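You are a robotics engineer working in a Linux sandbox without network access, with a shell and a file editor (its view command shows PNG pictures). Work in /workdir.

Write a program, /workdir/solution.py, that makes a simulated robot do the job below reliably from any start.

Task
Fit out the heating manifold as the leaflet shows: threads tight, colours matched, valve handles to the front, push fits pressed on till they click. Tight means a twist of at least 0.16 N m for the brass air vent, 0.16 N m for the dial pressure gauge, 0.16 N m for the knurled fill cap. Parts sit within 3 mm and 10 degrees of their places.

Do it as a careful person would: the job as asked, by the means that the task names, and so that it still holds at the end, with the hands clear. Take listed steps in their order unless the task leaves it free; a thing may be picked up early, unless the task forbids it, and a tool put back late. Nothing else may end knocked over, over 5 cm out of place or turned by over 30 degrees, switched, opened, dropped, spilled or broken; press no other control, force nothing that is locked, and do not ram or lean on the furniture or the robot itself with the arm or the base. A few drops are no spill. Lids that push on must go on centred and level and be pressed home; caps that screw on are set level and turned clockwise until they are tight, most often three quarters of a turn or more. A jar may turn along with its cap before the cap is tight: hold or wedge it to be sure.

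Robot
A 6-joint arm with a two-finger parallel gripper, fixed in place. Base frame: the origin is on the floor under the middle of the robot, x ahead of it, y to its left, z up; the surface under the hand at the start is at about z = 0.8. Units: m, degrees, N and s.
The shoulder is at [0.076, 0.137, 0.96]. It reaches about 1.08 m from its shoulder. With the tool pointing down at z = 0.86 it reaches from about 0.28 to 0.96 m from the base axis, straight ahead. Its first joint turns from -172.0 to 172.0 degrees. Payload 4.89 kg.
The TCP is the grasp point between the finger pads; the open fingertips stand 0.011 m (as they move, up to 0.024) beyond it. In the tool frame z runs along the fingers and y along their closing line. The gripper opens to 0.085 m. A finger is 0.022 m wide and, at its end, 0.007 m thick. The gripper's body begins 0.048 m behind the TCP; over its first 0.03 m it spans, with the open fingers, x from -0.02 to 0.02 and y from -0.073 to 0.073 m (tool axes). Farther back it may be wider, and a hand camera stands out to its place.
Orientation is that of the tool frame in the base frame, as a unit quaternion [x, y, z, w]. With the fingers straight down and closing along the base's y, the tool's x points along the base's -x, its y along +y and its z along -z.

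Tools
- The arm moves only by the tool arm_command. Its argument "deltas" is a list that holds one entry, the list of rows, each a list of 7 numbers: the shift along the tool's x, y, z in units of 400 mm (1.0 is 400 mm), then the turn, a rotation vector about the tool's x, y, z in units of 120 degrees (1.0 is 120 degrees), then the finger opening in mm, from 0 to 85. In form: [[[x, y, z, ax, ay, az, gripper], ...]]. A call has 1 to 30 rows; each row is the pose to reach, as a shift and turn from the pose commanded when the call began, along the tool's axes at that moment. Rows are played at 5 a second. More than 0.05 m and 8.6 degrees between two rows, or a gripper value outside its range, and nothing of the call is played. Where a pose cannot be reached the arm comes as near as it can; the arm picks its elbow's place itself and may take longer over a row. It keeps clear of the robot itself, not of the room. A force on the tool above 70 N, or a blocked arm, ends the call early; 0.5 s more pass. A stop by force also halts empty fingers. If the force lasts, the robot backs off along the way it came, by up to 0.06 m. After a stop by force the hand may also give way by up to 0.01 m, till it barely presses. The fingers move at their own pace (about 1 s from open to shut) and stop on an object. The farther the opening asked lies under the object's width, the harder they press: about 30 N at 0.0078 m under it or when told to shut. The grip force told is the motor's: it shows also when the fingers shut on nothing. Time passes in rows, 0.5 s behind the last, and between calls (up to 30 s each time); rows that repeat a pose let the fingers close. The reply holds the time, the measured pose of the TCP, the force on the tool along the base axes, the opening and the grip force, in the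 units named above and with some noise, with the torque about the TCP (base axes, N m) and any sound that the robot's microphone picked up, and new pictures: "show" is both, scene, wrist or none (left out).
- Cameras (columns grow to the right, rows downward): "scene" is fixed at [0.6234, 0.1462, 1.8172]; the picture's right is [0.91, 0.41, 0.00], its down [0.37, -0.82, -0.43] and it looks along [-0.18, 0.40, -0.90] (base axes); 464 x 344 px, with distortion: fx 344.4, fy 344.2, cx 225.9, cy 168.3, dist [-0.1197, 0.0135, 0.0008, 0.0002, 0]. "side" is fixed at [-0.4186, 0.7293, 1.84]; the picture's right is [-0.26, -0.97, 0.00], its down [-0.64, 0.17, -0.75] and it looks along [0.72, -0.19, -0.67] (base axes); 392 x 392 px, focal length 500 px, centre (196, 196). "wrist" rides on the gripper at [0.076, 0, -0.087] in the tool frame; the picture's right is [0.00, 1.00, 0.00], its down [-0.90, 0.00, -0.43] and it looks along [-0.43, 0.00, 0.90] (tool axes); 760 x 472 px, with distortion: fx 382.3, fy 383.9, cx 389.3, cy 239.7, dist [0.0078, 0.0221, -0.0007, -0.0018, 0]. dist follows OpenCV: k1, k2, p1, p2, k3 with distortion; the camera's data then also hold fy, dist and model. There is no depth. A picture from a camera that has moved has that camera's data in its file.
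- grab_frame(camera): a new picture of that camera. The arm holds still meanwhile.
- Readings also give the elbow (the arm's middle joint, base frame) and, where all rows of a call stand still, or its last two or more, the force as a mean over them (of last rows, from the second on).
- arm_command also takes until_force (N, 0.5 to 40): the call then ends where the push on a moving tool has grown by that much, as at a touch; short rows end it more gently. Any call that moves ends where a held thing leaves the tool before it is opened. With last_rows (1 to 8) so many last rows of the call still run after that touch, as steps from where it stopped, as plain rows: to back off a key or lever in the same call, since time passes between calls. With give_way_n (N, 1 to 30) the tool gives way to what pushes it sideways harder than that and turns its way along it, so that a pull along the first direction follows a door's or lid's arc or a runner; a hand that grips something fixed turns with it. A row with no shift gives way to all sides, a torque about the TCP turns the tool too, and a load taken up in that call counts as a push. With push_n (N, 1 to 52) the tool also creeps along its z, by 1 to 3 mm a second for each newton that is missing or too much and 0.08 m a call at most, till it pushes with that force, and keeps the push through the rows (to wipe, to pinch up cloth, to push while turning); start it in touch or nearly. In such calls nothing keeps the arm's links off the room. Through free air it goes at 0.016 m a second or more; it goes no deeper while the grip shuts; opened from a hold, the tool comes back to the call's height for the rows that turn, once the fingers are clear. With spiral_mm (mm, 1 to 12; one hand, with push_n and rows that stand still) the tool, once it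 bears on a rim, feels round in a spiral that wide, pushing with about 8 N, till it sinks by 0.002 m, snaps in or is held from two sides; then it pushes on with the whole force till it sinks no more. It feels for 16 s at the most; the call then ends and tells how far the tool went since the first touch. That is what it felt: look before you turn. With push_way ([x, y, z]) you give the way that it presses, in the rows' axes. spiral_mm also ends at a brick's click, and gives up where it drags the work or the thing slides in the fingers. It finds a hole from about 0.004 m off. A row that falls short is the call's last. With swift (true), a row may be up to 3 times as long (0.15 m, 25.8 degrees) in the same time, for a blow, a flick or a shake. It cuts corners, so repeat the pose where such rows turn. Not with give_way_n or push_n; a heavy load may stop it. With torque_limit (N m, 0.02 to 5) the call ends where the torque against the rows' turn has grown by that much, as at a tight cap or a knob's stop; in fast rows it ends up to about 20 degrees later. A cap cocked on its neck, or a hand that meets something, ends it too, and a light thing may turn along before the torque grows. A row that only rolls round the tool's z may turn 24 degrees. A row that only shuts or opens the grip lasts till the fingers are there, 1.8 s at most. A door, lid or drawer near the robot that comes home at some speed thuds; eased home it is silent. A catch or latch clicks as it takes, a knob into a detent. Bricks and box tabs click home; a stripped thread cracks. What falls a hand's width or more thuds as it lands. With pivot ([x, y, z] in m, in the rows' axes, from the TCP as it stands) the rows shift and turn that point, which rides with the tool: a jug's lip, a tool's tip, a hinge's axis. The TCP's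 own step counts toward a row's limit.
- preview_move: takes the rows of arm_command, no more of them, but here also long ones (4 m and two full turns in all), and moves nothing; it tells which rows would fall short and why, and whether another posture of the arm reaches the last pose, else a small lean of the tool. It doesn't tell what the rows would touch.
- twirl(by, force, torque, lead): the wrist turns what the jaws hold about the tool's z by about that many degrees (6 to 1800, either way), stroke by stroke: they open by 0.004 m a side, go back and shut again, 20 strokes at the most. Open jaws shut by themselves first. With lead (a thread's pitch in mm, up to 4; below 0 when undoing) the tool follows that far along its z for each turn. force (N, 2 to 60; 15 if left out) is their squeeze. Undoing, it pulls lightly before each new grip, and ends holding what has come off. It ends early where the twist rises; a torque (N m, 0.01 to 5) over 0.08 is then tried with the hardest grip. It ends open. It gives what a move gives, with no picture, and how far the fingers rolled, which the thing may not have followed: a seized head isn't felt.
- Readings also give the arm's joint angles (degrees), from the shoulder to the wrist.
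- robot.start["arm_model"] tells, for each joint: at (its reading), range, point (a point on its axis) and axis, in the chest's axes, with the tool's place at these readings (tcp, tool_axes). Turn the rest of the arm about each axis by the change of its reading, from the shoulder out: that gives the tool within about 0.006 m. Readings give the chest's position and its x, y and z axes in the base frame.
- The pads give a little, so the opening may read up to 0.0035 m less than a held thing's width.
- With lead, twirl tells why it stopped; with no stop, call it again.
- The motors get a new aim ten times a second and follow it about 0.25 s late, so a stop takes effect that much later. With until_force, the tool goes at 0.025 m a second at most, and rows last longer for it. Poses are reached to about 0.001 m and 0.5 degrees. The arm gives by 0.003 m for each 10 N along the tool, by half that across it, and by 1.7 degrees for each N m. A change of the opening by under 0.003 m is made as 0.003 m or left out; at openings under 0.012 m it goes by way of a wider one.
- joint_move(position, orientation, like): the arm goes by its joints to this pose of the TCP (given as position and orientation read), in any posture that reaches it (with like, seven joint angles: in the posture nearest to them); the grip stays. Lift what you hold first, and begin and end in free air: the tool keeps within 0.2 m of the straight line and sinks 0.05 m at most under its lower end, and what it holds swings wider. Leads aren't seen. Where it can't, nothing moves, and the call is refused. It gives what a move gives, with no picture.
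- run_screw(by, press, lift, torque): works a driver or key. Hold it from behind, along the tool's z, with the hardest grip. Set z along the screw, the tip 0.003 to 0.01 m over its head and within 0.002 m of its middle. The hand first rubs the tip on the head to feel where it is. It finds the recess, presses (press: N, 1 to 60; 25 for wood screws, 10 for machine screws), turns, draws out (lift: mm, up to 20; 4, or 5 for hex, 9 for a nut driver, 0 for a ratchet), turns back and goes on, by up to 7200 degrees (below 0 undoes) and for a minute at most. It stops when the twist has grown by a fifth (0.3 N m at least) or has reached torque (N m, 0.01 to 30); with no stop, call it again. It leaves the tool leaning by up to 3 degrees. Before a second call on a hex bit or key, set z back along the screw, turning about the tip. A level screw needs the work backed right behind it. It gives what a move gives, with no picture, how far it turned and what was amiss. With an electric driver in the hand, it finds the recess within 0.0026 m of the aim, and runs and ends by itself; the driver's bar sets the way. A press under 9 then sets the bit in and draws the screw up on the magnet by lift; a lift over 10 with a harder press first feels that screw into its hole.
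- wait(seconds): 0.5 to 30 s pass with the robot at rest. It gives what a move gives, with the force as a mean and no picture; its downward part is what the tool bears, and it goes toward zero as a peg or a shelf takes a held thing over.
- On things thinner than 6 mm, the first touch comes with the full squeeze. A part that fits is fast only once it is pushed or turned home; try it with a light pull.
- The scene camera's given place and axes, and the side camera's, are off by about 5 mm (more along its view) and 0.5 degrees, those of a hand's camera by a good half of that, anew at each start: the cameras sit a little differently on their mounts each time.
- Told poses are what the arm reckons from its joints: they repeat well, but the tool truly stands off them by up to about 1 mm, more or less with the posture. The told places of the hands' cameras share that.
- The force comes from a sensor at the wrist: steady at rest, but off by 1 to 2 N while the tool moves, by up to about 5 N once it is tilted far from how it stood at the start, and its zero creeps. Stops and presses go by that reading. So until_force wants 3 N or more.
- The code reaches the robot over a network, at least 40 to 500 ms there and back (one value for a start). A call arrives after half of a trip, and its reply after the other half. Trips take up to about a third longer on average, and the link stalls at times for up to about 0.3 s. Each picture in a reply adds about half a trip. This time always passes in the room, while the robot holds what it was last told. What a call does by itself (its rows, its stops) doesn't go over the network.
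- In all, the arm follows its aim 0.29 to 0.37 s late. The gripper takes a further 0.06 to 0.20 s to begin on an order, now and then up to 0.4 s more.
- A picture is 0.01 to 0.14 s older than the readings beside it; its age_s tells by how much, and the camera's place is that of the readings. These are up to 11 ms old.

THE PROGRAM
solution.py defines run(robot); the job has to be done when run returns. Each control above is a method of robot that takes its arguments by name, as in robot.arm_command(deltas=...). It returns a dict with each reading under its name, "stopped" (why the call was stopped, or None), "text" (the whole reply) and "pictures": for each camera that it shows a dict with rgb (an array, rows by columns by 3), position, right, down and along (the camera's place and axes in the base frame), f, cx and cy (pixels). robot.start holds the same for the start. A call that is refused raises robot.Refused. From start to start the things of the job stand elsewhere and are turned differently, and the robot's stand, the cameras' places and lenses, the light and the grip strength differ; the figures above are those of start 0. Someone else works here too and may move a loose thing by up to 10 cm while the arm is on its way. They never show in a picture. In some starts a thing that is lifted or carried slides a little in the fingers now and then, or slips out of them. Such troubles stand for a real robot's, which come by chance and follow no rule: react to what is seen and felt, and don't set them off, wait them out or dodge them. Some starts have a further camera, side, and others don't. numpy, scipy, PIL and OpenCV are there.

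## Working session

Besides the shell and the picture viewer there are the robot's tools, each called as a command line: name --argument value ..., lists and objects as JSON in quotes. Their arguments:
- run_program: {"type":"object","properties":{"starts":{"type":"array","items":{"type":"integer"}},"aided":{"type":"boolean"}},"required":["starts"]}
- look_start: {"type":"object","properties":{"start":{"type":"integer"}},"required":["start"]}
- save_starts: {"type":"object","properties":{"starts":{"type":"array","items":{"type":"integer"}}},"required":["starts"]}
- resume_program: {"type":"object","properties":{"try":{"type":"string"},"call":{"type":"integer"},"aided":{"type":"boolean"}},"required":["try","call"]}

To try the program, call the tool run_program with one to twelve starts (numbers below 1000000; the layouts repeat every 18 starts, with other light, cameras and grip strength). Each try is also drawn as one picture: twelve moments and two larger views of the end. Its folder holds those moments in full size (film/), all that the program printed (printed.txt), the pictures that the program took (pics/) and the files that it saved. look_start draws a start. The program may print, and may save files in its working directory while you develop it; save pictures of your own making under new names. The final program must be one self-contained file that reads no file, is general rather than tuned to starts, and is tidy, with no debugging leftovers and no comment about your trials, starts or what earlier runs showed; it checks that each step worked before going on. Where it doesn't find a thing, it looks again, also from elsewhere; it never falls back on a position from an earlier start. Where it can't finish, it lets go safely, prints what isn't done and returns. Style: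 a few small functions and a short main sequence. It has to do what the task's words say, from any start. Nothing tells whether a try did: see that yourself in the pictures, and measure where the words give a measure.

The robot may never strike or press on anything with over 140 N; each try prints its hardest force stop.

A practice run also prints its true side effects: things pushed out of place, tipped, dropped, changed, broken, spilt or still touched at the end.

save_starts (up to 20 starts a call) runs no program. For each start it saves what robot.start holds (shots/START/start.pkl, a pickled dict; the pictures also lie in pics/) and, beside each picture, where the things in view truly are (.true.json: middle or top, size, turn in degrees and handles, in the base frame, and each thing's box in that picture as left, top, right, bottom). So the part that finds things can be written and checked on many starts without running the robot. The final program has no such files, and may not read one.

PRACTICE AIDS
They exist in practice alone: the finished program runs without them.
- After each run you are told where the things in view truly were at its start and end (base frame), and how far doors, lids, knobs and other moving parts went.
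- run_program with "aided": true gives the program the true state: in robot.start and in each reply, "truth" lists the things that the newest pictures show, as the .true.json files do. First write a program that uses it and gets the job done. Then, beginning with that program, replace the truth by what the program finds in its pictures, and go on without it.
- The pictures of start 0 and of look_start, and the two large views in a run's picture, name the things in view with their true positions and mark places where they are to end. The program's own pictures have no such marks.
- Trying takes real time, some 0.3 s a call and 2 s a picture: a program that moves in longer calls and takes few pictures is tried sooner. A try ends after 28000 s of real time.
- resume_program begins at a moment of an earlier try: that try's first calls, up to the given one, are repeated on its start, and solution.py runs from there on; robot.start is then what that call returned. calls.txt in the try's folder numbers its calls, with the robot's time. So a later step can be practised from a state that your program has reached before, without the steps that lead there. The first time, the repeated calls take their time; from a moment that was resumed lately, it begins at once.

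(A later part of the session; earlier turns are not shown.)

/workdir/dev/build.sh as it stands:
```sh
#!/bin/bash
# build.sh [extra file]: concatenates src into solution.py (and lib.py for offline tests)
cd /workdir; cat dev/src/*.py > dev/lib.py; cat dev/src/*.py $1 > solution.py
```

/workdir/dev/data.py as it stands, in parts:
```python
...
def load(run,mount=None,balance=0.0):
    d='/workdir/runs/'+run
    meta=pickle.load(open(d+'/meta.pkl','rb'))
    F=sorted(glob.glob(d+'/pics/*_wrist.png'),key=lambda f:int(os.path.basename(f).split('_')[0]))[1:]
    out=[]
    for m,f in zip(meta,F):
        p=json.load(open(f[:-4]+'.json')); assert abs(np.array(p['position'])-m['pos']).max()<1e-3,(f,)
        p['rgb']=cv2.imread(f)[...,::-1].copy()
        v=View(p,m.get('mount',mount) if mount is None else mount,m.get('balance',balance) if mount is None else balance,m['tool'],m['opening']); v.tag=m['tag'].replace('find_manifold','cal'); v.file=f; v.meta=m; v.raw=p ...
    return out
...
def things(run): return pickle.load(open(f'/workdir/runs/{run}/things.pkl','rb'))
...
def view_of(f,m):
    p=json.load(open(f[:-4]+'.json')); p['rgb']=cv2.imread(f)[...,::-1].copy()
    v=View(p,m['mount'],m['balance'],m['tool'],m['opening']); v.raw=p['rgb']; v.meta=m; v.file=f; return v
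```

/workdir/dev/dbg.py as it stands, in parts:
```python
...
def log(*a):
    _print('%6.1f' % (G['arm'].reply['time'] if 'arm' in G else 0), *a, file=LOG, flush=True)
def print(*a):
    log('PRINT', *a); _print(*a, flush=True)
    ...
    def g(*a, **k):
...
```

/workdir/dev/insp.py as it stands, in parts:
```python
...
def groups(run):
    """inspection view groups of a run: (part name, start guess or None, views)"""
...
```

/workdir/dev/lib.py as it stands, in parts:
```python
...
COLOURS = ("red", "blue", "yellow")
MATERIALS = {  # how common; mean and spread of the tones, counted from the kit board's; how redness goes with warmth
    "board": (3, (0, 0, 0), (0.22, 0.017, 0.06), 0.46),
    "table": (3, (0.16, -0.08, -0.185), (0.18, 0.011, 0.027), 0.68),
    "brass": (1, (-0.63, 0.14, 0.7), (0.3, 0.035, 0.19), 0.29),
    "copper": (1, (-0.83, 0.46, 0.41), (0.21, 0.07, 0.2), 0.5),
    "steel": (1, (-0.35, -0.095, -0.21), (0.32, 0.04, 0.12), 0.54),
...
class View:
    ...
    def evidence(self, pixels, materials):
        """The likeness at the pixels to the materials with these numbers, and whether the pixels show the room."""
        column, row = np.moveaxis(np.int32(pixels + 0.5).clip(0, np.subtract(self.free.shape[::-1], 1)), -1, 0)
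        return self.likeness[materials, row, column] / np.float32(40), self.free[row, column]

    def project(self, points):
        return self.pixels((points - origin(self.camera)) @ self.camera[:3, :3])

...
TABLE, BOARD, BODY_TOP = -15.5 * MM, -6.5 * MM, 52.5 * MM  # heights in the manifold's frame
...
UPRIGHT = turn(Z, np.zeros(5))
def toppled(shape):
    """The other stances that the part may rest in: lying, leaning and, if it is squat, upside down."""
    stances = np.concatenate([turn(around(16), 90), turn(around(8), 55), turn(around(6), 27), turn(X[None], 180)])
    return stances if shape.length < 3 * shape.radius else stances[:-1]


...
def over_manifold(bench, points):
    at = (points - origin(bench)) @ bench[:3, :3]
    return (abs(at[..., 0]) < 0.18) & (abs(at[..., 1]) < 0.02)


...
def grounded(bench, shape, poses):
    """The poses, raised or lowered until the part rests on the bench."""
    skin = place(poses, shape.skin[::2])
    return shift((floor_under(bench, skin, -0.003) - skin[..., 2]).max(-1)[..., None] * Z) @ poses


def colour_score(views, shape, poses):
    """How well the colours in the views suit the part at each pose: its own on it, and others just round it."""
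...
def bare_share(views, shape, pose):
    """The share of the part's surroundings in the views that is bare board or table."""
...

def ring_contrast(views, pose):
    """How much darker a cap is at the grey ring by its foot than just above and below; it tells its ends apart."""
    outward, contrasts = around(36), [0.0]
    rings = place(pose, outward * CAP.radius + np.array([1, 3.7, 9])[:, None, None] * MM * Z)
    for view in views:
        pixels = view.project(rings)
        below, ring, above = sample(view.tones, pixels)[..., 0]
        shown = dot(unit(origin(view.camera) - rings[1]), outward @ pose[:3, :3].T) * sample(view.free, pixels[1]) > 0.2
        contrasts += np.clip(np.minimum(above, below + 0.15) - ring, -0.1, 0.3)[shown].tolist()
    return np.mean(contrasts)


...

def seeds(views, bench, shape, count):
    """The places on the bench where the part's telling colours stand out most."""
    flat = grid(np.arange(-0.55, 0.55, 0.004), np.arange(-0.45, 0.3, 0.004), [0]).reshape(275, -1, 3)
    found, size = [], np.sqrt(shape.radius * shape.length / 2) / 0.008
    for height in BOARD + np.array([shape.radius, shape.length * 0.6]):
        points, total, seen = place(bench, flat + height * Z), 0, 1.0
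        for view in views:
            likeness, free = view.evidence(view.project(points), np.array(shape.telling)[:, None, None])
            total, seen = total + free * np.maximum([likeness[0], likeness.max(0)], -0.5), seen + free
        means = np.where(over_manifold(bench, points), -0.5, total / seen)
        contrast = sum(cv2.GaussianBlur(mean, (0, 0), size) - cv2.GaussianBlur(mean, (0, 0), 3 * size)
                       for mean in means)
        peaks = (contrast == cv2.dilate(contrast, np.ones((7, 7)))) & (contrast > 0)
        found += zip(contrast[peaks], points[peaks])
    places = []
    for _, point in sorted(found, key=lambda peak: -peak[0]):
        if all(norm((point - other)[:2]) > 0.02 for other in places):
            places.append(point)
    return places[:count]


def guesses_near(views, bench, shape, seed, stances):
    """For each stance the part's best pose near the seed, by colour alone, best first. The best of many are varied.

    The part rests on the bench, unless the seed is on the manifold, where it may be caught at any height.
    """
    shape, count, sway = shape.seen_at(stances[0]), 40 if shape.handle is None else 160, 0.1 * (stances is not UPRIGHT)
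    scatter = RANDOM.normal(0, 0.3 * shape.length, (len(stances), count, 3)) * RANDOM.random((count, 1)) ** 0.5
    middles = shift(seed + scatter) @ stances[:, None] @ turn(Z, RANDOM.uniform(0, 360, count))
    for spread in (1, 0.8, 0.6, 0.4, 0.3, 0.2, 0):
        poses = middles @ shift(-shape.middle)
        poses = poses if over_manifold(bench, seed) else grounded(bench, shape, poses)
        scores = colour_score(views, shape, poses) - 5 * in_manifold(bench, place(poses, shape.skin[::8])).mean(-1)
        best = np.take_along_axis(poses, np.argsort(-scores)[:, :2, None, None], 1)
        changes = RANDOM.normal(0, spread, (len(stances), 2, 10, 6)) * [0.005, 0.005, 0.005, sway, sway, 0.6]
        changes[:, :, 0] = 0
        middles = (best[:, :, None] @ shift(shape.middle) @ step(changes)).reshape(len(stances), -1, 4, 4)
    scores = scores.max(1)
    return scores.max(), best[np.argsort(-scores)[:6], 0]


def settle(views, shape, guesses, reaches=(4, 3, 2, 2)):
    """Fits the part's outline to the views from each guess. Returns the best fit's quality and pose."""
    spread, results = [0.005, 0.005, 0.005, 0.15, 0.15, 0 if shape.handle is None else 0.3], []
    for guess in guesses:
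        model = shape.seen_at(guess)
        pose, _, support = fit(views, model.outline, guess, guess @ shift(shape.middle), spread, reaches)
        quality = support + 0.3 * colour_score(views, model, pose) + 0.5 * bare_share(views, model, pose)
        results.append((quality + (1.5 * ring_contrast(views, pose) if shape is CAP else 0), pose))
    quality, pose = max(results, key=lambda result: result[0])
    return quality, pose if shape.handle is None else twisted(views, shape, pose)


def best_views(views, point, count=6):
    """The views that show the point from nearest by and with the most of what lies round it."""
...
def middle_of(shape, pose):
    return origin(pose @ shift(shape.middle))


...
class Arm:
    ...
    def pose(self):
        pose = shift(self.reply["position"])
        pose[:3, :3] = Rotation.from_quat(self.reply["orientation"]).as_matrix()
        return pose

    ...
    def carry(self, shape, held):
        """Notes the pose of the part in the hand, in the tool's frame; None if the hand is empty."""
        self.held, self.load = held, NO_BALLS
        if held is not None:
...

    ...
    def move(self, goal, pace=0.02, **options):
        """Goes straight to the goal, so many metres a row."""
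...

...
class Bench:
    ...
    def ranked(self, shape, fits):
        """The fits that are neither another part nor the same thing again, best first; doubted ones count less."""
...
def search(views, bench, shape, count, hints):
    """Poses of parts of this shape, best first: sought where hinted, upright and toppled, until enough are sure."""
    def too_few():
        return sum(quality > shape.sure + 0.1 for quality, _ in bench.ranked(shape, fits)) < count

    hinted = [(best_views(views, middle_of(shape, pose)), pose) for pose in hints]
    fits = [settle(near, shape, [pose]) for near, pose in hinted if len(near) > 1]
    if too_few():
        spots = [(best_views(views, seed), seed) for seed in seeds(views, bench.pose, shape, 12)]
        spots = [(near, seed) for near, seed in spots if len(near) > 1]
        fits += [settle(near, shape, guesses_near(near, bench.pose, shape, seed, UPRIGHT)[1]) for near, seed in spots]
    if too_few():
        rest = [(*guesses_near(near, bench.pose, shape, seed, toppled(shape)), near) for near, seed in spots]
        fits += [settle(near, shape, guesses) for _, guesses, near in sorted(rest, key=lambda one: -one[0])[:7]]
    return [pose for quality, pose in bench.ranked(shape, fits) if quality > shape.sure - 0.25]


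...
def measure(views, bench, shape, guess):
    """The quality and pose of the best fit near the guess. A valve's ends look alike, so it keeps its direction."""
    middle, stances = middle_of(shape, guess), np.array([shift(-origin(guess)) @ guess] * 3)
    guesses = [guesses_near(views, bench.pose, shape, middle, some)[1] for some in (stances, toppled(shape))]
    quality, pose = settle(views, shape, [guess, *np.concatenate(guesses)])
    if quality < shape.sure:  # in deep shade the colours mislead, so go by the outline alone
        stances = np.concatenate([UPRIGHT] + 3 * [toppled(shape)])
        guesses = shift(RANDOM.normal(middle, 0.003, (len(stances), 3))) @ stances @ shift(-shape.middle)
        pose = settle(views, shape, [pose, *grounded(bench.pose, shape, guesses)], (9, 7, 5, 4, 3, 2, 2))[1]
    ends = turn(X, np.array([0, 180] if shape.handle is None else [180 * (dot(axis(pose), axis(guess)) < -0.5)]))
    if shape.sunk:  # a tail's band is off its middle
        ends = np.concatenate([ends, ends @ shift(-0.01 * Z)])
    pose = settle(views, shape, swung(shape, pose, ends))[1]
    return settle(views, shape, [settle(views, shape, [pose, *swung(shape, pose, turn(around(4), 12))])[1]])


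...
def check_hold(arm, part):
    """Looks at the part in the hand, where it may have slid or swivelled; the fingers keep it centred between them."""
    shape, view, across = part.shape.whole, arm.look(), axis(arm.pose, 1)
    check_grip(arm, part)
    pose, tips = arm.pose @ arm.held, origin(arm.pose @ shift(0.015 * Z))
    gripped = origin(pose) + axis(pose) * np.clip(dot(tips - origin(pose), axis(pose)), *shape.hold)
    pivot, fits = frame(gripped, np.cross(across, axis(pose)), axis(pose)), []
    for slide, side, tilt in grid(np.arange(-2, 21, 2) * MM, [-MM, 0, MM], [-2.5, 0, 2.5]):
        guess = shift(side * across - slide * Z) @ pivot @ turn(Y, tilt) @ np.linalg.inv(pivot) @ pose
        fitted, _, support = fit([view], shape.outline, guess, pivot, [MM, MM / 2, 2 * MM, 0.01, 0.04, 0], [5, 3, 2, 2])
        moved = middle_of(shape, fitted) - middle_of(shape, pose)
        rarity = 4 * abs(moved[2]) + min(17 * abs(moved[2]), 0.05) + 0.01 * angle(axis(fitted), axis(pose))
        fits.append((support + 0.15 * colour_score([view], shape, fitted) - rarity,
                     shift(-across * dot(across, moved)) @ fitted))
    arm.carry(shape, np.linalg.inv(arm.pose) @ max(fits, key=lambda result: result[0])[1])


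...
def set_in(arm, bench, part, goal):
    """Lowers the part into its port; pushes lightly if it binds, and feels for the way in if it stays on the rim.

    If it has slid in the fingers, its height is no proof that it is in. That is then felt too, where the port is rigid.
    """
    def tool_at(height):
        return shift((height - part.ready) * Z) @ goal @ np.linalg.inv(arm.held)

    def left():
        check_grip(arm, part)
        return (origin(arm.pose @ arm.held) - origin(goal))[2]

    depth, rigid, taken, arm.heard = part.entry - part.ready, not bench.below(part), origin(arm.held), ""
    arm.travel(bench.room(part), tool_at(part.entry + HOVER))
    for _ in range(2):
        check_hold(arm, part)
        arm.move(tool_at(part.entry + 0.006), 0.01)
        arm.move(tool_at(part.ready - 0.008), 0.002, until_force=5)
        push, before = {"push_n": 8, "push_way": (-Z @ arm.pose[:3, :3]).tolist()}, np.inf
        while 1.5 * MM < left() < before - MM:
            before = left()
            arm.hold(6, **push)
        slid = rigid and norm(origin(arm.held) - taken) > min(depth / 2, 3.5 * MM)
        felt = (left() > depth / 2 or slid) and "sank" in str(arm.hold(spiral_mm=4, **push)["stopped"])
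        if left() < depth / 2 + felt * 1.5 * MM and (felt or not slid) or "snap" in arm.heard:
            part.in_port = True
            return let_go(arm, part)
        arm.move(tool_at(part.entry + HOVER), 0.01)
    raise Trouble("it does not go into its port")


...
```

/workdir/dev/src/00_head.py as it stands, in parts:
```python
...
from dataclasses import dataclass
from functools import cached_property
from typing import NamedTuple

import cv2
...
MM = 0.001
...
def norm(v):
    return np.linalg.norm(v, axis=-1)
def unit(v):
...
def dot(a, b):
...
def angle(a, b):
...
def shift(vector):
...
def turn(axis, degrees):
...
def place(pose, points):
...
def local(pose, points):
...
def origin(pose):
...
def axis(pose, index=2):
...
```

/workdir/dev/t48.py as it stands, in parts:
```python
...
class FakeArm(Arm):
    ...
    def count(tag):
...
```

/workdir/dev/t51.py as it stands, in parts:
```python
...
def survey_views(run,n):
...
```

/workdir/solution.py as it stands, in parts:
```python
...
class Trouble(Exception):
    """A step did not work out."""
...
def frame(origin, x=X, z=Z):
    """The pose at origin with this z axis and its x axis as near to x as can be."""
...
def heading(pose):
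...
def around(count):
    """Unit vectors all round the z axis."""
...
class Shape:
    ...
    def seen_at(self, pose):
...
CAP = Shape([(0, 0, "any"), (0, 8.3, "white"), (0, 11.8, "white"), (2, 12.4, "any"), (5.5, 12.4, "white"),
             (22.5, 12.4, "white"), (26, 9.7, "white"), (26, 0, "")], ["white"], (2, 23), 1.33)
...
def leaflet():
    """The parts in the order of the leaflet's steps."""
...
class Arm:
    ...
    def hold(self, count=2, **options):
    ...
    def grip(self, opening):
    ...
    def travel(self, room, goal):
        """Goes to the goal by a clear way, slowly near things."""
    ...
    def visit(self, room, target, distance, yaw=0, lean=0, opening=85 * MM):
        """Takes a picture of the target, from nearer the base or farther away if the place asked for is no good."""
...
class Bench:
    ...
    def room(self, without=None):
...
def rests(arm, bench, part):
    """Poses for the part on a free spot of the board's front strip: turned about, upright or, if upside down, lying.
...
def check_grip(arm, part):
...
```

```bash
cd /workdir/dev && cat > t52.py <<'EOF'
import pickle,numpy as np
np.set_printoptions(precision=1,suppress=True,linewidth=200)
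C=pickle.load(open('hold.pkl','rb')); R=pickle.load(open('holdfits.pkl','rb'))
def kind(c):
    n=c['name']; k='cap' if n.startswith('cap') else n.split()[-1] if n.split()[-1] in('valve','tail') else 'thread'
    return k+(' side' if c['lean']>=40 else '')
def ev(name,score,mode):
    E={}; bad=0
    for c,r in zip(C,R):
        if c['true'] is None or np.linalg.norm(c['true'][:2])>5 or c['true'][2]<-5: continue
        y=r[0,12:15]; k=np.argmax(score(r)); mid=r[k,4:7]-y*(y@r[k,4:7]); foot=r[k,7:10]-y*(y@r[k,4:7])
        d={'foot':foot,'mid':mid,'z':mid*[0,0,1],'halfmid':mid*[.5,.5,1],'halffoot':foot*[.5,.5,1]}[mode]
        e=d+c['true']; bad+=abs(e[2])>3.2
        E.setdefault(kind(c),[]).append(np.linalg.norm(e[:2]))
    print('%-18s'%(name+' '+mode),'bad z',bad,' | '.join('%s %s'%(k,np.percentile(E[k],[50,90,100])) for k in sorted(E)))
base=lambda r:r[:,2]+.15*r[:,3]-.004*abs(r[:,6])-.05*np.clip(abs(r[:,6])/3,0,1)
for mode in('foot','mid','halfmid','z'):
    ev('v3',lambda r:base(r)-.01*r[:,10],mode)
    ev('tp.04',lambda r:base(r)-.04*r[:,10],mode)
    ev('notilt',lambda r:base(r)-.01*r[:,10]-9*(r[:,1]!=0),mode)
EOF
python3 t52.py
```

```text
v3 foot            bad z 0 cap [0.5 1.  1.9] | cap side [1.  1.6 2.1] | tail [1.2 1.9 2.9] | tail side [1.4 2.5 2.7] | thread [0.7 1.6 3.6] | thread side [1.2 3.  3.7] | valve [0.6 1.5 2.1] | valve side [0.8 2.  2.1]
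tp.04 foot         bad z 0 cap [0.4 0.9 1.1] | cap side [1.  1.6 2.1] | tail [1.1 1.8 2.9] | tail side [0.3 0.5 0.5] | thread [0.7 1.3 2.1] | thread side [1.2 2.6 3.2] | valve [0.6 1.4 2.1] | valve side [1.2 2.9 4.1]
notilt foot        bad z 1 cap [0.4 0.9 1.5] | cap side [1.  1.6 2.1] | tail [1.1 1.7 3. ] | tail side [0.3 0.5 0.5] | thread [0.7 1.3 2.1] | thread side [0.7 2.1 2.7] | valve [0.6 1.4 2.1] | valve side [1.1 2.9 4.1]
v3 mid             bad z 1 cap [0.5 1.  1.4] | cap side [1.1 2.  2.3] | tail [0.6 1.2 1.6] | tail side [0.8 0.9 0.9] | thread [0.6 1.2 1.7] | thread side [1.2 2.2 2.7] | valve [0.5 1.3 2.2] | valve side [1.2 2.6 3. ]
tp.04 mid          bad z 1 cap [0.4 0.9 1.1] | cap side [1.1 2.  2.3] | tail [0.7 1.2 1.6] | tail side [1.1 1.3 1.3] | thread [0.7 1.3 2.4] | thread side [1.  2.2 2.7] | valve [0.5 1.3 2.2] | valve side [1.2 3.  4.1]
notilt mid         bad z 1 cap [0.4 0.9 1.2] | cap side [1.2 2.  2.1] | tail [0.7 1.2 1.7] | tail side [1.1 1.3 1.3] | thread [0.7 1.3 2.4] | thread side [1.  2.2 2.7] | valve [0.5 1.3 2.2] | valve side [1.2 3.  4.1]
v3 halfmid         bad z 1 cap [0.4 0.9 1.2] | cap side [1.2 2.  2. ] | tail [0.6 1.  1.5] | tail side [1.3 1.5 1.6] | thread [0.7 1.2 1.7] | thread side [1.1 2.4 3.1] | valve [0.5 1.2 2. ] | valve side [1.5 2.7 3.6]
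tp.04 halfmid      bad z 1 cap [0.4 0.8 1. ] | cap side [1.2 2.  2. ] | tail [0.6 1.  1.5] | tail side [1.4 1.8 1.9] | thread [0.6 1.3 2.3] | thread side [1.  2.4 3.1] | valve [0.5 1.2 2. ] | valve side [1.5 2.9 4.2]
notilt halfmid     bad z 1 cap [0.4 0.8 1.1] | cap side [1.3 2.  2. ] | tail [0.6 1.  1.8] | tail side [1.4 1.8 1.9] | thread [0.6 1.4 2.3] | thread side [1.  2.4 3.1] | valve [0.5 1.2 2. ] | valve side [1.5 2.9 4.2]
v3 z               bad z 1 cap [0.4 0.9 1. ] | cap side [1.3 1.8 2. ] | tail [0.5 1.1 1.9] | tail side [1.8 2.3 2.4] | thread [0.6 1.5 2.2] | thread side [1.  2.5 3.4] | valve [0.5 1.2 2.1] | valve side [1.6 2.8 4.2]
tp.04 z            bad z 1 cap [0.4 0.9 1. ] | cap side [1.3 1.8 2. ] | tail [0.5 1.1 1.9] | tail side [1.8 2.3 2.4] | thread [0.6 1.5 2.2] | thread side [1.  2.5 3.4] | valve [0.5 1.2 2.1] | valve side [1.6 2.8 4.2]
notilt z           bad z 1 cap [0.4 0.9 1. ] | cap side [1.3 1.8 2. ] | tail [0.5 1.1 1.9] | tail side [1.8 2.3 2.4] | thread [0.6 1.5 2.2] | thread side [1.  2.5 3.4] | valve [0.5 1.2 2.1] | valve side [1.6 2.8 4.2]
```

```bash
cd /workdir && python3 - <<'EOF'
import glob,re,collections
H=collections.Counter(); N=collections.Counter()
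for f in sorted(glob.glob('runs/0[12]*/log.txt')):
    L=open(f).read().split('\n'); lean=None
    for i,l in enumerate(L):
        m=re.search(r'lean (\d+) tip',l)
        if m: lean=int(m.group(1))
        m=re.search(r'#\d+ set_in (.*) cpu',l)
        if m:
            n=m.group(1); kind='cap' if n.startswith('cap') else n.split()[-1] if n.split()[-1] in('valve','tail') else n
            N[kind,lean>=40]+=1
        if 'spiral_mm' in l: H[kind,lean>=40,'sank' if 'sank' in l else 'snap' if 'snap' in l else 'left' if 'left the' in l else 'no']+=1
print(sorted(N.items())); print(sorted(H.items()))
EOF
```

```text
[(('air vent', False), 11), (('air vent', True), 24), (('cap', False), 78), (('cap', True), 17), (('fill cap', False), 35), (('fill cap', True), 4), (('pressure gauge', False), 33), (('pressure gauge', True), 8), (('tail', False), 134), (('tail', True), 10), (('valve', False), 123), (('valve', True), 26)]
[(('air vent', False, 'sank'), 2), (('air vent', True, 'no'), 2), (('air vent', True, 'sank'), 4), (('cap', False, 'no'), 1), (('cap', False, 'sank'), 1), (('cap', True, 'no'), 1), (('cap', True, 'sank'), 1), (('fill cap', True, 'no'), 2), (('fill cap', True, 'sank'), 1), (('pressure gauge', False, 'sank'), 6), (('pressure gauge', True, 'sank'), 2), (('tail', False, 'no'), 5), (('tail', False, 'sank'), 4), (('tail', True, 'left'), 1), (('tail', True, 'no'), 11), (('tail', True, 'sank'), 1), (('valve', False, 'no'), 1), (('valve', False, 'sank'), 45), (('valve', True, 'no'), 1), (('valve', True, 'sank'), 8)]
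```

```bash
cd /workdir/dev && rm -rf src_v3x && cp -r src src_v3x && python3 - <<'EOF'
def sub(f,a,b):
    s=open(f).read(); assert s.count(a)==1,(f,a,s.count(a)); open(f,'w').write(s.replace(a,b))
f='src/45_find.py'
sub(f,'''def ring_contrast(views, pose):''','''def colour_mismatch(views, shape, pose):
    """How much more the coloured patches of a valve or tail look like another of the leaflet's colours."""
    colours = np.array([list(MATERIALS).index(name) for name in COLOURS])
    patch, sums, shown = np.isin(shape.materials, colours), np.zeros(len(colours)), 1
    points, normals = place(pose, shape.skin[patch]), shape.normals[patch] @ pose[:3, :3].T
    for view in views:
        facing = dot(unit(origin(view.camera) - points), normals) > 0.25
        likeness, free = view.evidence(view.project(points[facing]), colours[:, None])
        sums, shown = sums + likeness @ free, shown + free.sum()
    return (sums.max() - sums @ np.isin(colours, shape.telling)) / shown


def ring_contrast(views, pose):''')
sub(f,'''        quality = support + 0.3 * colour_score(views, model, pose) + 0.5 * bare_share(views, model, pose)
''','''        quality = (support + 0.3 * colour_score(views, model, pose) + 0.5 * bare_share(views, model, pose)
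                   - 0.2 * colour_mismatch(views, model, pose))
''')
sub(f,'''def seeds(views, bench, shape, count):
    """The places on the bench where the part's telling colours stand out most."""''','''def seeds(views, bench, shape, level, count=12):
    """The places where the telling colours stand out most, for a part that rests at about this level."""''')
sub(f,'''    for height in BOARD + np.array''','''    for height in level + np.array''')
sub(f,'''def guesses_near(views, bench, shape, seed, stances):
    """For each stance the part's best pose near the seed, by colour alone, best first. The best of many are varied.

    The part rests on the bench, unless the seed is on the manifold, where it may be caught at any height.
    """''','''def guesses_near(views, bench, shape, seed, stances, perched=False):
    """For each stance the part's best pose near the seed, by colour alone, best first. The best of many are varied.

    The part rests on the bench, unless it is perched on something, which may be at any height.
    """''')
sub(f,'''poses = poses if over_manifold(bench, seed) else grounded(bench, shape, poses)''','''poses = poses if perched else grounded(bench, shape, poses)''')
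f='src/80_job.py'
sub(f,'''    """Poses of parts of this shape, best first: sought where hinted, upright and toppled, until enough are sure."""
    def too_few():
        return sum(quality > shape.sure + 0.1 for quality, _ in bench.ranked(shape, fits)) < count

    hinted = [(best_views(views, middle_of(shape, pose)), pose) for pose in hints]
    fits = [settle(near, shape, [pose]) for near, pose in hinted if len(near) > 1]
    if too_few():
        spots = [(best_views(views, seed), seed) for seed in seeds(views, bench.pose, shape, 12)]
        spots = [(near, seed) for near, seed in spots if len(near) > 1]
        fits += [settle(near, shape, guesses_near(near, bench.pose, shape, seed, UPRIGHT)[1]) for near, seed in spots]
    if too_few():
        rest = [(*guesses_near(near, bench.pose, shape, seed, toppled(shape)), near) for near, seed in spots]
        fits += [settle(near, shape, guesses) for _, guesses, near in sorted(rest, key=lambda one: -one[0])[:7]]
    return''','''    """Poses of parts of this shape, best first.

    Until enough are sure they are sought where hinted, upright, toppled and, once work has begun, on top of things.
    """
    hinted = [(best_views(views, middle_of(shape, pose)), pose) for pose in hints]
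    fits = [settle(near, shape, [pose]) for near, pose in hinted if len(near) > 1]
    for perched, stances in product([False, True][:1 + bench.surveys], (UPRIGHT, toppled(shape))):
        if sum(quality > shape.sure + 0.1 for quality, _ in bench.ranked(shape, fits)) >= count:
            break
        spots = [(best_views(views, seed), seed) for seed in seeds(views, bench.pose, shape, BOARD + 0.03 * perched)]
        found = sorted(((*guesses_near(near, bench.pose, shape, seed, stances, perched), near)
                        for near, seed in spots if len(near) > 1), key=lambda one: -one[0])
        fits += [settle(near, shape, guesses) for _, guesses, near in found[:None if stances is UPRIGHT else 7]]
    return''')
sub(f,'''    guesses = [guesses_near(views, bench.pose, shape, middle, some)[1] for some in (stances, toppled(shape))]
''','''    perched = over_manifold(bench.pose, middle) or (guess - grounded(bench.pose, shape, guess))[2, 3] > 0.012
    guesses = [guesses_near(views, bench.pose, shape, middle, some, perched)[1] for some in (stances, toppled(shape))]
''')
sub(f,'''    """Looks at the part in the hand, where it may have slid or swivelled; the fingers keep it centred between them."""''',
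'''    """Looks how far the part has slid in the fingers. They keep it centred, and one view tells little of its tilt."""''')
sub(f,'''        fits.append((support + 0.15 * colour_score([view], shape, fitted) - rarity,
                     shift(-across * dot(across, moved)) @ fitted))
    arm.carry(shape, np.linalg.inv(arm.pose) @ max(fits, key=lambda result: result[0])[1])
''','''        fits.append((support + 0.15 * colour_score([view], shape, fitted) - rarity, moved))
    moved = max(fits, key=lambda result: result[0])[1]
    arm.carry(shape, np.linalg.inv(arm.pose) @ shift(moved - across * dot(across, moved)) @ pose)
''')
sub(f,'''    """Lowers the part into its port; pushes lightly if it binds, and feels for the way in if it stays on the rim.

    If it has slid in the fingers, its height is no proof that it is in. That is then felt too, where the port is rigid.
    """
    def tool_at(height):
        return shift((height - part.ready) * Z) @ goal @ np.linalg.inv(arm.held)
''','''    """Lowers the part into its port and pushes lightly if it binds; tries a little aside if it stays on the rim.

    On a rigid port the way in is also felt for, and so is whether a part is in that has slid in the fingers.
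    """
    def tool_at(height, aside=0):
        return shift((height - part.ready) * Z + aside) @ goal @ np.linalg.inv(arm.held)
''')
sub(f,'''    for _ in range(2):
        check_hold(arm, part)
        arm.move(tool_at(part.entry + 0.006), 0.01)
        arm.move(tool_at(part.ready - 0.008), 0.002, until_force=5)
''','''    for aside in [0, *turn(Z, np.array([90, 270, 30, 210, 150, 330]))[:, :3, :3] @ axis(arm.pose, 1) * 3 * MM]:
        check_hold(arm, part)
        arm.move(tool_at(part.entry + 0.006, aside), 0.01)
        arm.move(tool_at(part.ready - 0.008, aside), 0.002, until_force=5)
''')
sub(f,'''        felt = (left() > depth / 2 or slid) and "sank"''','''        felt = rigid and (left() > depth / 2 or slid) and "sank"''')
sub('src/00_head.py','from functools import cached_property\n','from functools import cached_property\nfrom itertools import product\n')
EOF
cat src/*.py > lib.py; awk 'length>120' lib.py; cat > t54.py <<'EOF'
from t51 import *
import lib
np.set_printoptions(precision=1)
from multiprocessing import Pool
def one(a):
    run,n=a
    V,B=survey_views(run,n); B.surveys=1; out=[]
    for p in B.parts[6:9]: p.pose=None
    for p in B.parts[6:9]:
        t=time.time(); last=[]; ranked=B.ranked
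        def spy(s,f): last[:]=ranked(s,f); return last
        B.ranked=spy; r=search(V,B,p.shape,1,[]); del B.ranked
        if r: p.pose=r[0]
        out.append('%s %d %s %.0fs '%(run,n,p.name,time.time()-t)+'; '.join('%.2f %s tilt %.0f'%(q,local(B.pose,middle_of(p.shape,x)[None])[0]*1e3,angle(axis(x),Z)) for q,x in last[:3]))
    return out
if __name__=='__main__':
    with Pool(2) as p:
        for o in p.imap(one,[('024_start150',444),('024_start153',404),('024_start150',638),('024_start153',598)]): print('\n'.join(o))
EOF
OMP_NUM_THREADS=1 python3 -u t54.py; nproc
```

```text
024_start150 444 red tail 15s 1.56 [249.   39.8  69.5] tilt 1; 0.57 [243.5  52.9  39.7] tilt 8; 0.44 [-88.8 -22.8  96.4] tilt 2
024_start150 444 blue tail 3s 1.38 [255.7 -54.6  39.4] tilt 0; 0.27 [-621.8  -90.2   26.9] tilt 0; 0.23 [-466.3  -14.    29.8] tilt 3
024_start150 444 yellow tail 3s 1.41 [255.2   1.3  38.3] tilt 1; 0.30 [13.6 49.6 43.7] tilt 0; 0.26 [ 13.  165.1  28. ] tilt 8
024_start153 404 red tail 15s 1.27 [242.6  45.4  70. ] tilt 3; 0.55 [240.3  67.9  41.1] tilt 15; 0.41 [-279.3  194.2   26.9] tilt 6
024_start153 404 blue tail 3s 1.33 [254.3 -54.1  37.2] tilt 2; 0.22 [-537.7 -110.4   30.2] tilt 2; 0.20 [-469.5   -2.5   27.4] tilt 9
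024_start153 404 yellow tail 3s 1.31 [253.9   1.2  40. ] tilt 0; 0.26 [-298.5  186.    25.8] tilt 2; 0.26 [  0.5 162.3  27.8] tilt 5
024_start150 638 red tail 17s 1.57 [248.8  40.1  68.5] tilt 1; 0.49 [ 232.7 -120.3   73.1] tilt 0; 0.49 [265.6  56.4  38.5] tilt 22
024_start150 638 blue tail 3s 1.37 [255.8 -55.   39.1] tilt 1; 0.27 [-470.2 -103.6   26.7] tilt 2; 0.20 [-512.1   89.9   27.5] tilt 3
024_start150 638 yellow tail 3s 1.44 [255.1   0.9  38.5] tilt 1; 0.20 [-292.2  171.1   29.2] tilt 2; 0.14 [-227.8 -188.4   30.1] tilt 0
024_start153 598 red tail 23s 1.13 [242.4  45.7  67.8] tilt 1; 0.66 [257.1  51.7  40. ] tilt 11; 0.46 [-117.9 -107.   104.8] tilt 1
024_start153 598 blue tail 3s 1.20 [256.3 -55.5  38.9] tilt 1; 0.23 [-471.5  -95.7   26.8] tilt 6; 0.14 [256.4  37.7  39.9] tilt 4
024_start153 598 yellow tail 3s 1.23 [254.8  -0.4  38.1] tilt 1; 0.45 [  10.3 -127.8   38.4] tilt 1; 0.30 [-292.1  184.7   29. ] tilt 2
2
```

```bash
cd /workdir/dev && cat > t55.py <<'EOF'
from data import *
import re
from multiprocessing import Pool
names={p.name:p for p in sum(leaflet(),[])}
def one(d):
    try: meta=pickle.load(open(d+'/meta.pkl','rb'))
    except Exception: return []
    F=sorted(glob.glob(d+'/pics/*_wrist.png'),key=lambda f:int(os.path.basename(f).split('_')[0]))[1:]
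    out=[]; L=open(d+'/log.txt').read().split('\n'); cur=None
    for l in L:
        m=re.search(r'#(\d+) (\w+) (.*) cpu',l)
        if m: cur=(int(m.group(1)),m.group(3)) if m.group(2)=='inspect' else None
        m=re.search(r'^\s*[\d.]+\s+mid \[(.*?)\] axis \[(.*?)\]',l)
        if m and cur and not cur[1].startswith('cap') and cur[1].split()[-1] in('valve','tail'):
            mid,ax=[np.array(g.replace(',',' ').split(),float) for g in m.groups()]; shape=names[cur[1]].shape
            W=[(mm,f) for mm,f in zip(meta,F) if mm['tag']=='inspect' and cur[0]<mm['call']<cur[0]+14 and mm['part']==cur[1]][:2]
            if len(W)<2: continue
            p=W[0][0]['bench']@frame(mid/1e3,unit(np.array([.01,-1,.01])),ax)@shift(-shape.middle); V=[view_of(f,mm) for mm,f in W]
            other=names[{'red':'yellow','yellow':'blue','blue':'red'}[cur[1].split()[0]]+' '+cur[1].split()[1]].shape
            out.append((os.path.basename(d),cur,float(colour_mismatch(V,shape.seen_at(p),p)),float(colour_mismatch(V,other.seen_at(p),p))))
    return out
if __name__=='__main__':
    with Pool(2) as p: R=sum(p.map(one,sorted(glob.glob('/workdir/runs/01[6-8]*')+glob.glob('/workdir/runs/023*')),1),[])
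    print(len(R),[r for r in R if r[2]>1e-6]); print(np.percentile([r[3] for r in R],[0,1,10,50]))
EOF
OMP_NUM_THREADS=1 python3 -u t55.py
cat > fault2.py <<'EOF'

# ======== practice only: tails toppled on the board or left on the rack, and wrong aims, to try the recovery
_rng = np.random.default_rng()
FAULTS = {'red tail': 'topple', 'blue tail': 'topple', 'yellow tail': str(_rng.choice(['rack', 'aim'])), 'cap on the red tail': 'aim'}
GOES = 6
_pick, _set_in, _install, _survey = pick, set_in, install, survey
def pick(arm, bench, part, views, grasp):
    _pick(arm, bench, part, views, grasp)
    if FAULTS.get(part.name) == 'rack':
        del FAULTS[part.name]; log('FAULT', part.name, 'rack'); was = arm.opening
        arm.move(shift(axis(bench.pose, 1) * 0.02 * _rng.choice([-1, 1]) - 0.04 * Z) @ arm.pose); arm.grip(was + 0.022); arm.hold(4); arm.move(shift(.04 * Z) @ arm.pose); arm.grip(was)
        check_grip(arm, part)
    if FAULTS.get(part.name) == 'topple':
        del FAULTS[part.name]; log('FAULT', part.name, 'topple')
        spot = origin(rests(arm, bench, part)[8][0]); way = turn(Z, heading(bench.pose) + _rng.choice([0, 180]) + _rng.uniform(-50, 50))
        tilt = way @ turn(Y, np.array(22.)) @ np.linalg.inv(way)
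        arm.travel(bench.room(part), shift(spot + 0.008 * Z - 0.04 * axis(way, 0)) @ tilt @ shift(-origin(arm.pose @ arm.held)) @ arm.pose)
        arm.carry(part.shape, None); arm.grip(0.07); arm.hold(4); arm.move(shift(.06 * Z) @ arm.pose); part.pose = None
        arm.visit(bench.room(), spot, 0.35)
        T = [t for t in arm.reply['truth'] if 'size' in t and abs(t['size'][2] - 0.09) < .002 and t['centre'][2] < spot[2] + .03]
        if T: part.pose = shift(min(T, key=lambda t: norm(t['centre'] - spot))['centre']) @ way @ turn(Y, np.array(90.)) @ shift(-part.shape.middle)
        raise Trouble('FAULT toppled')
def set_in(arm, bench, part, goal):
    if FAULTS.get(part.name) == 'aim':
        del FAULTS[part.name]; off = around(36)[_rng.integers(36)] * 0.0035; log('FAULT', part.name, 'aim', off @ bench.pose[:3, :3] * 1e3); goal = shift(off) @ goal
    _set_in(arm, bench, part, goal)
def survey(arm, bench):
    if arm.reply['time'] > 1300: raise RuntimeError('practice time is up')
    _survey(arm, bench)
def install(arm, bench, part):
    if not part.threaded and (part.shape is not CAP or part.port == 1): _install(arm, bench, part)
EOF
cd /workdir && dev/build.sh 'dev/dbg.py dev/fault2.py' && python3 -c "import ast;ast.parse(open('solution.py').read())"
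```

```text
234 []
[1.279 1.648 4.114 4.493]
```

run_program --starts '[148,153,158,159]' --aided true

```text
start 148: the program ran to its end; ended at 889 s after 416 calls; force stops 0; side effects: none; picture: runs/025_start148/film.png
truly, at the start (base frame, m): brass air vent middle [0.427, 0.735, 0.825], turned 173.0 degrees; dial pressure gauge middle [0.405, 0.419, 0.831], turned 104.0 degrees; knurled fill cap middle [0.56, 0.301, 0.817], turned 171.0 degrees; red push fit valve middle [0.408, 0.637, 0.839], turned -45.0 degrees; blue push fit valve middle [0.457, 0.687, 0.839], turned -45.0 degrees; yellow push fit valve middle [0.358, 0.588, 0.839], turned -45.0 degrees; red banded pipe tail middle [0.817, 0.315, 0.854], turned -45.0 degrees; blue banded pipe tail middle [0.739, 0.237, 0.854], turned -45.0 degrees; yellow banded pipe tail middle [0.778, 0.276, 0.854], turned -45.0 degrees; white push fit cap middle [0.49, 0.268, 0.813], turned 168.0 degrees; white push fit cap middle [0.684, 0.241, 0.822], turned 150.0 degrees; white push fit cap middle [0.717, 0.075, 0.812], turned -164.0 degrees; oak moulding middle [0.82, 0.057, 0.84], turned -45.0 degrees; green block battery middle [0.827, 0.149, 0.808], turned -45.0 degrees
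truly, at the end (base frame, m): brass air vent middle [0.426, 0.733, 0.825], turned -107.0 degrees; dial pressure gauge middle [0.405, 0.42, 0.831], turned 104.0 degrees; knurled fill cap middle [0.56, 0.302, 0.817], turned 171.0 degrees; red push fit valve middle [0.532, 0.514, 0.903], turned -45.0 degrees; blue push fit valve middle [0.573, 0.473, 0.903], turned -45.0 degrees; yellow push fit valve middle [0.614, 0.432, 0.903], turned -46.0 degrees; red banded pipe tail middle [0.536, 0.518, 0.958], turned 63.0 degrees; blue banded pipe tail middle [0.577, 0.477, 0.958], turned -23.0 degrees; yellow banded pipe tail middle [0.618, 0.436, 0.958], turned 39.0 degrees; white push fit cap middle [0.49, 0.268, 0.813], turned 168.0 degrees; white push fit cap middle [0.684, 0.241, 0.822], turned 150.0 degrees; white push fit cap middle [0.537, 0.518, 0.996], turned -129.0 degrees; drill driver chuck middle [0.337, 0.776, 1.007], turned to -0.0 degrees (shut 0.0, open 360.0); heating manifold middle [0.597, 0.456, 0.851], turned -45.0 degrees; manifold kit board middle [0.573, 0.432, 0.819], turned -45.0 degrees; manifold leaflet middle [0.747, 0.622, 0.933], turned -45.0 degrees
truly, parts that move: arbor press ram slides from 0 (shut) to 40 (open) mm: -0 at the start, -0 to -0 on the way, -0 at the end; drill driver chuck turns from 0 (shut) to 360 (open) degrees: -0 at the start, -0 to -0 on the way, -0 at the end; drill driver battery release button slides from 0 (shut) to 4 (open) mm: -0 at the start, -0 to -0 on the way, -0 at the end; arbor press lever turns from 0 (shut) to 100 (open) degrees: -0 at the start, -0 to -0 on the way, -0 at the end; glue gun switch turns from -8 (shut) to 8 (open) degrees: -8 at the start, -8 to -8 on the way, -8 at the end; smoke detector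 test button slides from 0 (shut) to 4 (open) mm: -0 at the start, -0 to -0 on the way, -0 at the end; glue gun trigger slides from 0 (shut) to 12 (open) mm: -0 at the start, -0 to -0 on the way, -0 at the end; drill driver trigger slides from 0 (shut) to 8 (open) mm: -0 at the start, -0 to -0 on the way, -0 at the end
red tail: FAULT toppled
blue tail: FAULT toppled
yellow tail: it slipped out of the fingers
Not done: air vent, pressure gauge, fill cap, cap on the blue tail, cap on the yellow tail

start 153: the program ran to its end; ended at 1094 s after 439 calls; force stops 0; side effects: none; picture: runs/025_start153/film.png
truly, at the start (base frame, m): brass air vent middle [0.09, 0.85, 0.816], turned 98.0 degrees; dial pressure gauge middle [0.276, 0.514, 0.831], turned -86.0 degrees; knurled fill cap middle [0.376, 0.448, 0.817], turned -40.0 degrees; red push fit valve middle [0.231, 0.743, 0.839], turned -45.0 degrees; blue push fit valve middle [0.281, 0.793, 0.839], turned -45.0 degrees; yellow push fit valve middle [0.182, 0.694, 0.839], turned -45.0 degrees; red banded pipe tail middle [0.64, 0.421, 0.854], turned -45.0 degrees; blue banded pipe tail middle [0.562, 0.343, 0.854], turned -45.0 degrees; yellow banded pipe tail middle [0.601, 0.382, 0.854], turned -45.0 degrees; white push fit cap middle [0.366, 0.313, 0.813], turned -171.0 degrees; white push fit cap middle [0.435, 0.274, 0.812], turned 137.0 degrees; white push fit cap middle [0.456, 0.194, 0.813], turned -161.0 degrees; heating manifold middle [0.421, 0.562, 0.851], turned -45.0 degrees; manifold kit board middle [0.396, 0.537, 0.819], turned -45.0 degrees
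truly, at the end (base frame, m): brass air vent middle [0.09, 0.85, 0.816], turned 98.0 degrees; dial pressure gauge middle [0.276, 0.514, 0.831], turned -86.0 degrees; knurled fill cap middle [0.376, 0.449, 0.817], turned -40.0 degrees; red push fit valve middle [0.355, 0.62, 0.903], turned -44.0 degrees; blue push fit valve middle [0.396, 0.579, 0.903], turned -46.0 degrees; yellow push fit valve middle [0.437, 0.538, 0.903], turned -45.0 degrees; red banded pipe tail middle [0.359, 0.625, 0.958], turned -137.0 degrees; blue banded pipe tail middle [0.4, 0.583, 0.958], turned -129.0 degrees; yellow banded pipe tail middle [0.441, 0.542, 0.958], turned -118.0 degrees; white push fit cap middle [0.366, 0.313, 0.813], turned -171.0 degrees; white push fit cap middle [0.432, 0.27, 0.812], turned 133.0 degrees; white push fit cap middle [0.359, 0.625, 0.996], turned -141.0 degrees; drill driver chuck middle [0.161, 0.882, 1.007], turned to -0.0 degrees (shut 0.0, open 360.0); heating manifold middle [0.421, 0.563, 0.851], turned -45.0 degrees; manifold kit board middle [0.396, 0.538, 0.819], turned -45.0 degrees; drill driver trigger middle [0.228, 0.949, 0.959], slid to -0.0 (shut 0.0, open 0.008)
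truly, parts that move: drill driver chuck turns from 0 (shut) to 360 (open) degrees: -0 at the start, -0 to -0 on the way, -0 at the end; arbor press ram slides from 0 (shut) to 40 (open) mm: -0 at the start, -0 to -0 on the way, -0 at the end; drill driver trigger slides from 0 (shut) to 8 (open) mm: -0 at the start, -0 to -0 on the way, -0 at the end; drill driver battery release button slides from 0 (shut) to 4 (open) mm: -0 at the start, -0 to -0 on the way, -0 at the end; arbor press lever turns from 0 (shut) to 100 (open) degrees: -0 at the start, -0 to -0 on the way, -0 at the end; glue gun switch turns from -8 (shut) to 8 (open) degrees: -8 at the start, -8 to -8 on the way, -8 at the end; smoke detector test button slides from 0 (shut) to 4 (open) mm: -0 at the start, -0 to -0 on the way, -0 at the end; glue gun trigger slides from 0 (shut) to 12 (open) mm: -0 at the start, -0 to -0 on the way, -0 at the end
red tail: FAULT toppled
blue tail: FAULT toppled
yellow tail: it does not go into its port
cap on the red tail: it does not go into its port
Not done: air vent, pressure gauge, fill cap, cap on the blue tail, cap on the yellow tail

start 158: the program ran to its end; ended at 907 s after 390 calls; force stops 0; side effects: none; picture: runs/025_start158/film.png
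truly, at the start (base frame, m): brass air vent middle [0.307, 0.63, 0.825], turned -88.0 degrees; dial pressure gauge middle [0.312, 0.528, 0.817], turned 32.0 degrees; knurled fill cap middle [0.398, 0.465, 0.813], turned -14.0 degrees; red push fit valve middle [0.373, 0.743, 0.839], turned -45.0 degrees; blue push fit valve middle [0.422, 0.793, 0.839], turned -45.0 degrees; yellow push fit valve middle [0.323, 0.694, 0.839], turned -45.0 degrees; red banded pipe tail middle [0.781, 0.421, 0.854], turned -45.0 degrees; blue banded pipe tail middle [0.704, 0.343, 0.854], turned -45.0 degrees; yellow banded pipe tail middle [0.742, 0.382, 0.854], turned -45.0 degrees; white push fit cap middle [0.524, 0.383, 0.822], turned -89.0 degrees; white push fit cap middle [0.626, 0.365, 0.822], turned 40.0 degrees; white push fit cap middle [0.571, 0.279, 0.812], turned -59.0 degrees; manifold kit board middle [0.537, 0.537, 0.819], turned -45.0 degrees; heating manifold middle [0.562, 0.562, 0.851], turned -45.0 degrees
truly, at the end (base frame, m): brass air vent middle [0.309, 0.63, 0.825], turned -1.0 degrees; dial pressure gauge middle [0.312, 0.528, 0.817], turned 32.0 degrees; knurled fill cap middle [0.398, 0.465, 0.813], turned -13.0 degrees; red push fit valve middle [0.497, 0.62, 0.903], turned -44.0 degrees; blue push fit valve middle [0.538, 0.579, 0.903], turned -45.0 degrees; yellow push fit valve middle [0.579, 0.538, 0.903], turned -45.0 degrees; red banded pipe tail middle [0.501, 0.624, 0.958], turned 5.0 degrees; blue banded pipe tail middle [0.542, 0.583, 0.958], turned -76.0 degrees; yellow banded pipe tail middle [0.583, 0.542, 0.958], turned -82.0 degrees; white push fit cap middle [0.501, 0.624, 0.996], turned -70.0 degrees; white push fit cap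 middle [0.627, 0.365, 0.822], turned 40.0 degrees; white push fit cap middle [0.571, 0.279, 0.812], turned -59.0 degrees; drill driver chuck middle [0.302, 0.882, 1.007], turned to -0.0 degrees (shut 0.0, open 360.0); heating manifold middle [0.562, 0.563, 0.851], turned -45.0 degrees; manifold kit board middle [0.537, 0.538, 0.819], turned -45.0 degrees; drill driver middle [0.378, 0.958, 0.944], turned 135.0 degrees
truly, parts that move: arbor press ram slides from 0 (shut) to 40 (open) mm: -0 at the start, -0 to -0 on the way, -0 at the end; drill driver chuck turns from 0 (shut) to 360 (open) degrees: -0 at the start, -0 to -0 on the way, -0 at the end; drill driver battery release button slides from 0 (shut) to 4 (open) mm: -0 at the start, -0 to -0 on the way, -0 at the end; arbor press lever turns from 0 (shut) to 100 (open) degrees: -0 at the start, -0 to -0 on the way, -0 at the end; glue gun switch turns from -8 (shut) to 8 (open) degrees: -8 at the start, -8 to -8 on the way, -8 at the end; smoke detector test button slides from 0 (shut) to 4 (open) mm: -0 at the start, -0 to -0 on the way, -0 at the end; glue gun trigger slides from 0 (shut) to 12 (open) mm: -0 at the start, -0 to -0 on the way, -0 at the end; drill driver trigger slides from 0 (shut) to 8 (open) mm: -0 at the start, -0 to -0 on the way, -0 at the end
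red tail: FAULT toppled
blue tail: FAULT toppled
yellow tail: it does not go into its port
Not done: air vent, pressure gauge, fill cap, cap on the blue tail, cap on the yellow tail

start 159: the program ran to its end; ended at 1074 s after 533 calls; force stops 0; side effects: none; picture: runs/025_start159/film.png
truly, at the start (base frame, m): brass air vent middle [0.31, 0.837, 0.825], turned 67.0 degrees; dial pressure gauge middle [0.384, 0.551, 0.822], turned 73.0 degrees; knurled fill cap middle [0.431, 0.444, 0.808], turned 69.0 degrees; red push fit valve middle [0.373, 0.814, 0.839], turned -45.0 degrees; blue push fit valve middle [0.422, 0.863, 0.839], turned -45.0 degrees; yellow push fit valve middle [0.323, 0.764, 0.839], turned -45.0 degrees; red banded pipe tail middle [0.781, 0.491, 0.854], turned -45.0 degrees; blue banded pipe tail middle [0.704, 0.414, 0.854], turned -45.0 degrees; yellow banded pipe tail middle [0.742, 0.453, 0.854], turned -45.0 degrees; white push fit cap middle [0.47, 0.518, 0.822], turned 44.0 degrees; white push fit cap middle [0.602, 0.38, 0.822], turned 20.0 degrees; white push fit cap middle [0.643, 0.32, 0.822], turned 160.0 degrees
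truly, at the end (base frame, m): brass air vent middle [0.31, 0.838, 0.825], turned 67.0 degrees; dial pressure gauge middle [0.384, 0.551, 0.822], turned 73.0 degrees; knurled fill cap middle [0.431, 0.444, 0.808], turned 69.0 degrees; red push fit valve middle [0.497, 0.69, 0.903], turned -44.0 degrees; blue push fit valve middle [0.537, 0.649, 0.903], turned -46.0 degrees; yellow push fit valve middle [0.579, 0.608, 0.903], turned -45.0 degrees; red banded pipe tail middle [0.501, 0.695, 0.958], turned -155.0 degrees; blue banded pipe tail middle [0.542, 0.654, 0.958], turned 81.0 degrees; yellow banded pipe tail middle [0.583, 0.613, 0.958], turned 15.0 degrees; white push fit cap middle [0.47, 0.518, 0.822], turned 44.0 degrees; white push fit cap middle [0.5, 0.695, 0.997], turned -12.0 degrees; white push fit cap middle [0.643, 0.32, 0.822], turned 160.0 degrees; drill driver chuck middle [0.302, 0.953, 1.007], turned to -0.0 degrees (shut 0.0, open 360.0); heating manifold middle [0.562, 0.633, 0.851], turned -45.0 degrees; manifold kit board middle [0.537, 0.608, 0.819], turned -45.0 degrees; drill driver trigger middle [0.369, 1.02, 0.959], slid to -0.0 (shut 0.0, open 0.008)
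truly, parts that move: drill driver chuck turns from 0 (shut) to 360 (open) degrees: -0 at the start, -0 to -0 on the way, -0 at the end; arbor press ram slides from 0 (shut) to 40 (open) mm: -0 at the start, -0 to -0 on the way, -0 at the end; drill driver trigger slides from 0 (shut) to 8 (open) mm: -0 at the start, -0 to -0 on the way, -0 at the end; drill driver direction switch slides from 0 (shut) to 8 (open) mm: 0 at the start, 0 to 0 on the way, 0 at the end; arbor press lever turns from 0 (shut) to 100 (open) degrees: -0 at the start, -0 to -0 on the way, -0 at the end; glue gun switch turns from -8 (shut) to 8 (open) degrees: -8 at the start, -8 to -8 on the way, -8 at the end; smoke detector test button slides from 0 (shut) to 4 (open) mm: -0 at the start, -0 to -0 on the way, -0 at the end; glue gun trigger slides from 0 (shut) to 12 (open) mm: -0 at the start, -0 to -0 on the way, -0 at the end
blue valve: it sat askew
red tail: FAULT toppled
blue tail: FAULT toppled
blue tail: it slipped out of the fingers
yellow tail: it slipped out of the fingers
Not done: air vent, pressure gauge, fill cap, cap on the blue tail, cap on the yellow tail
```

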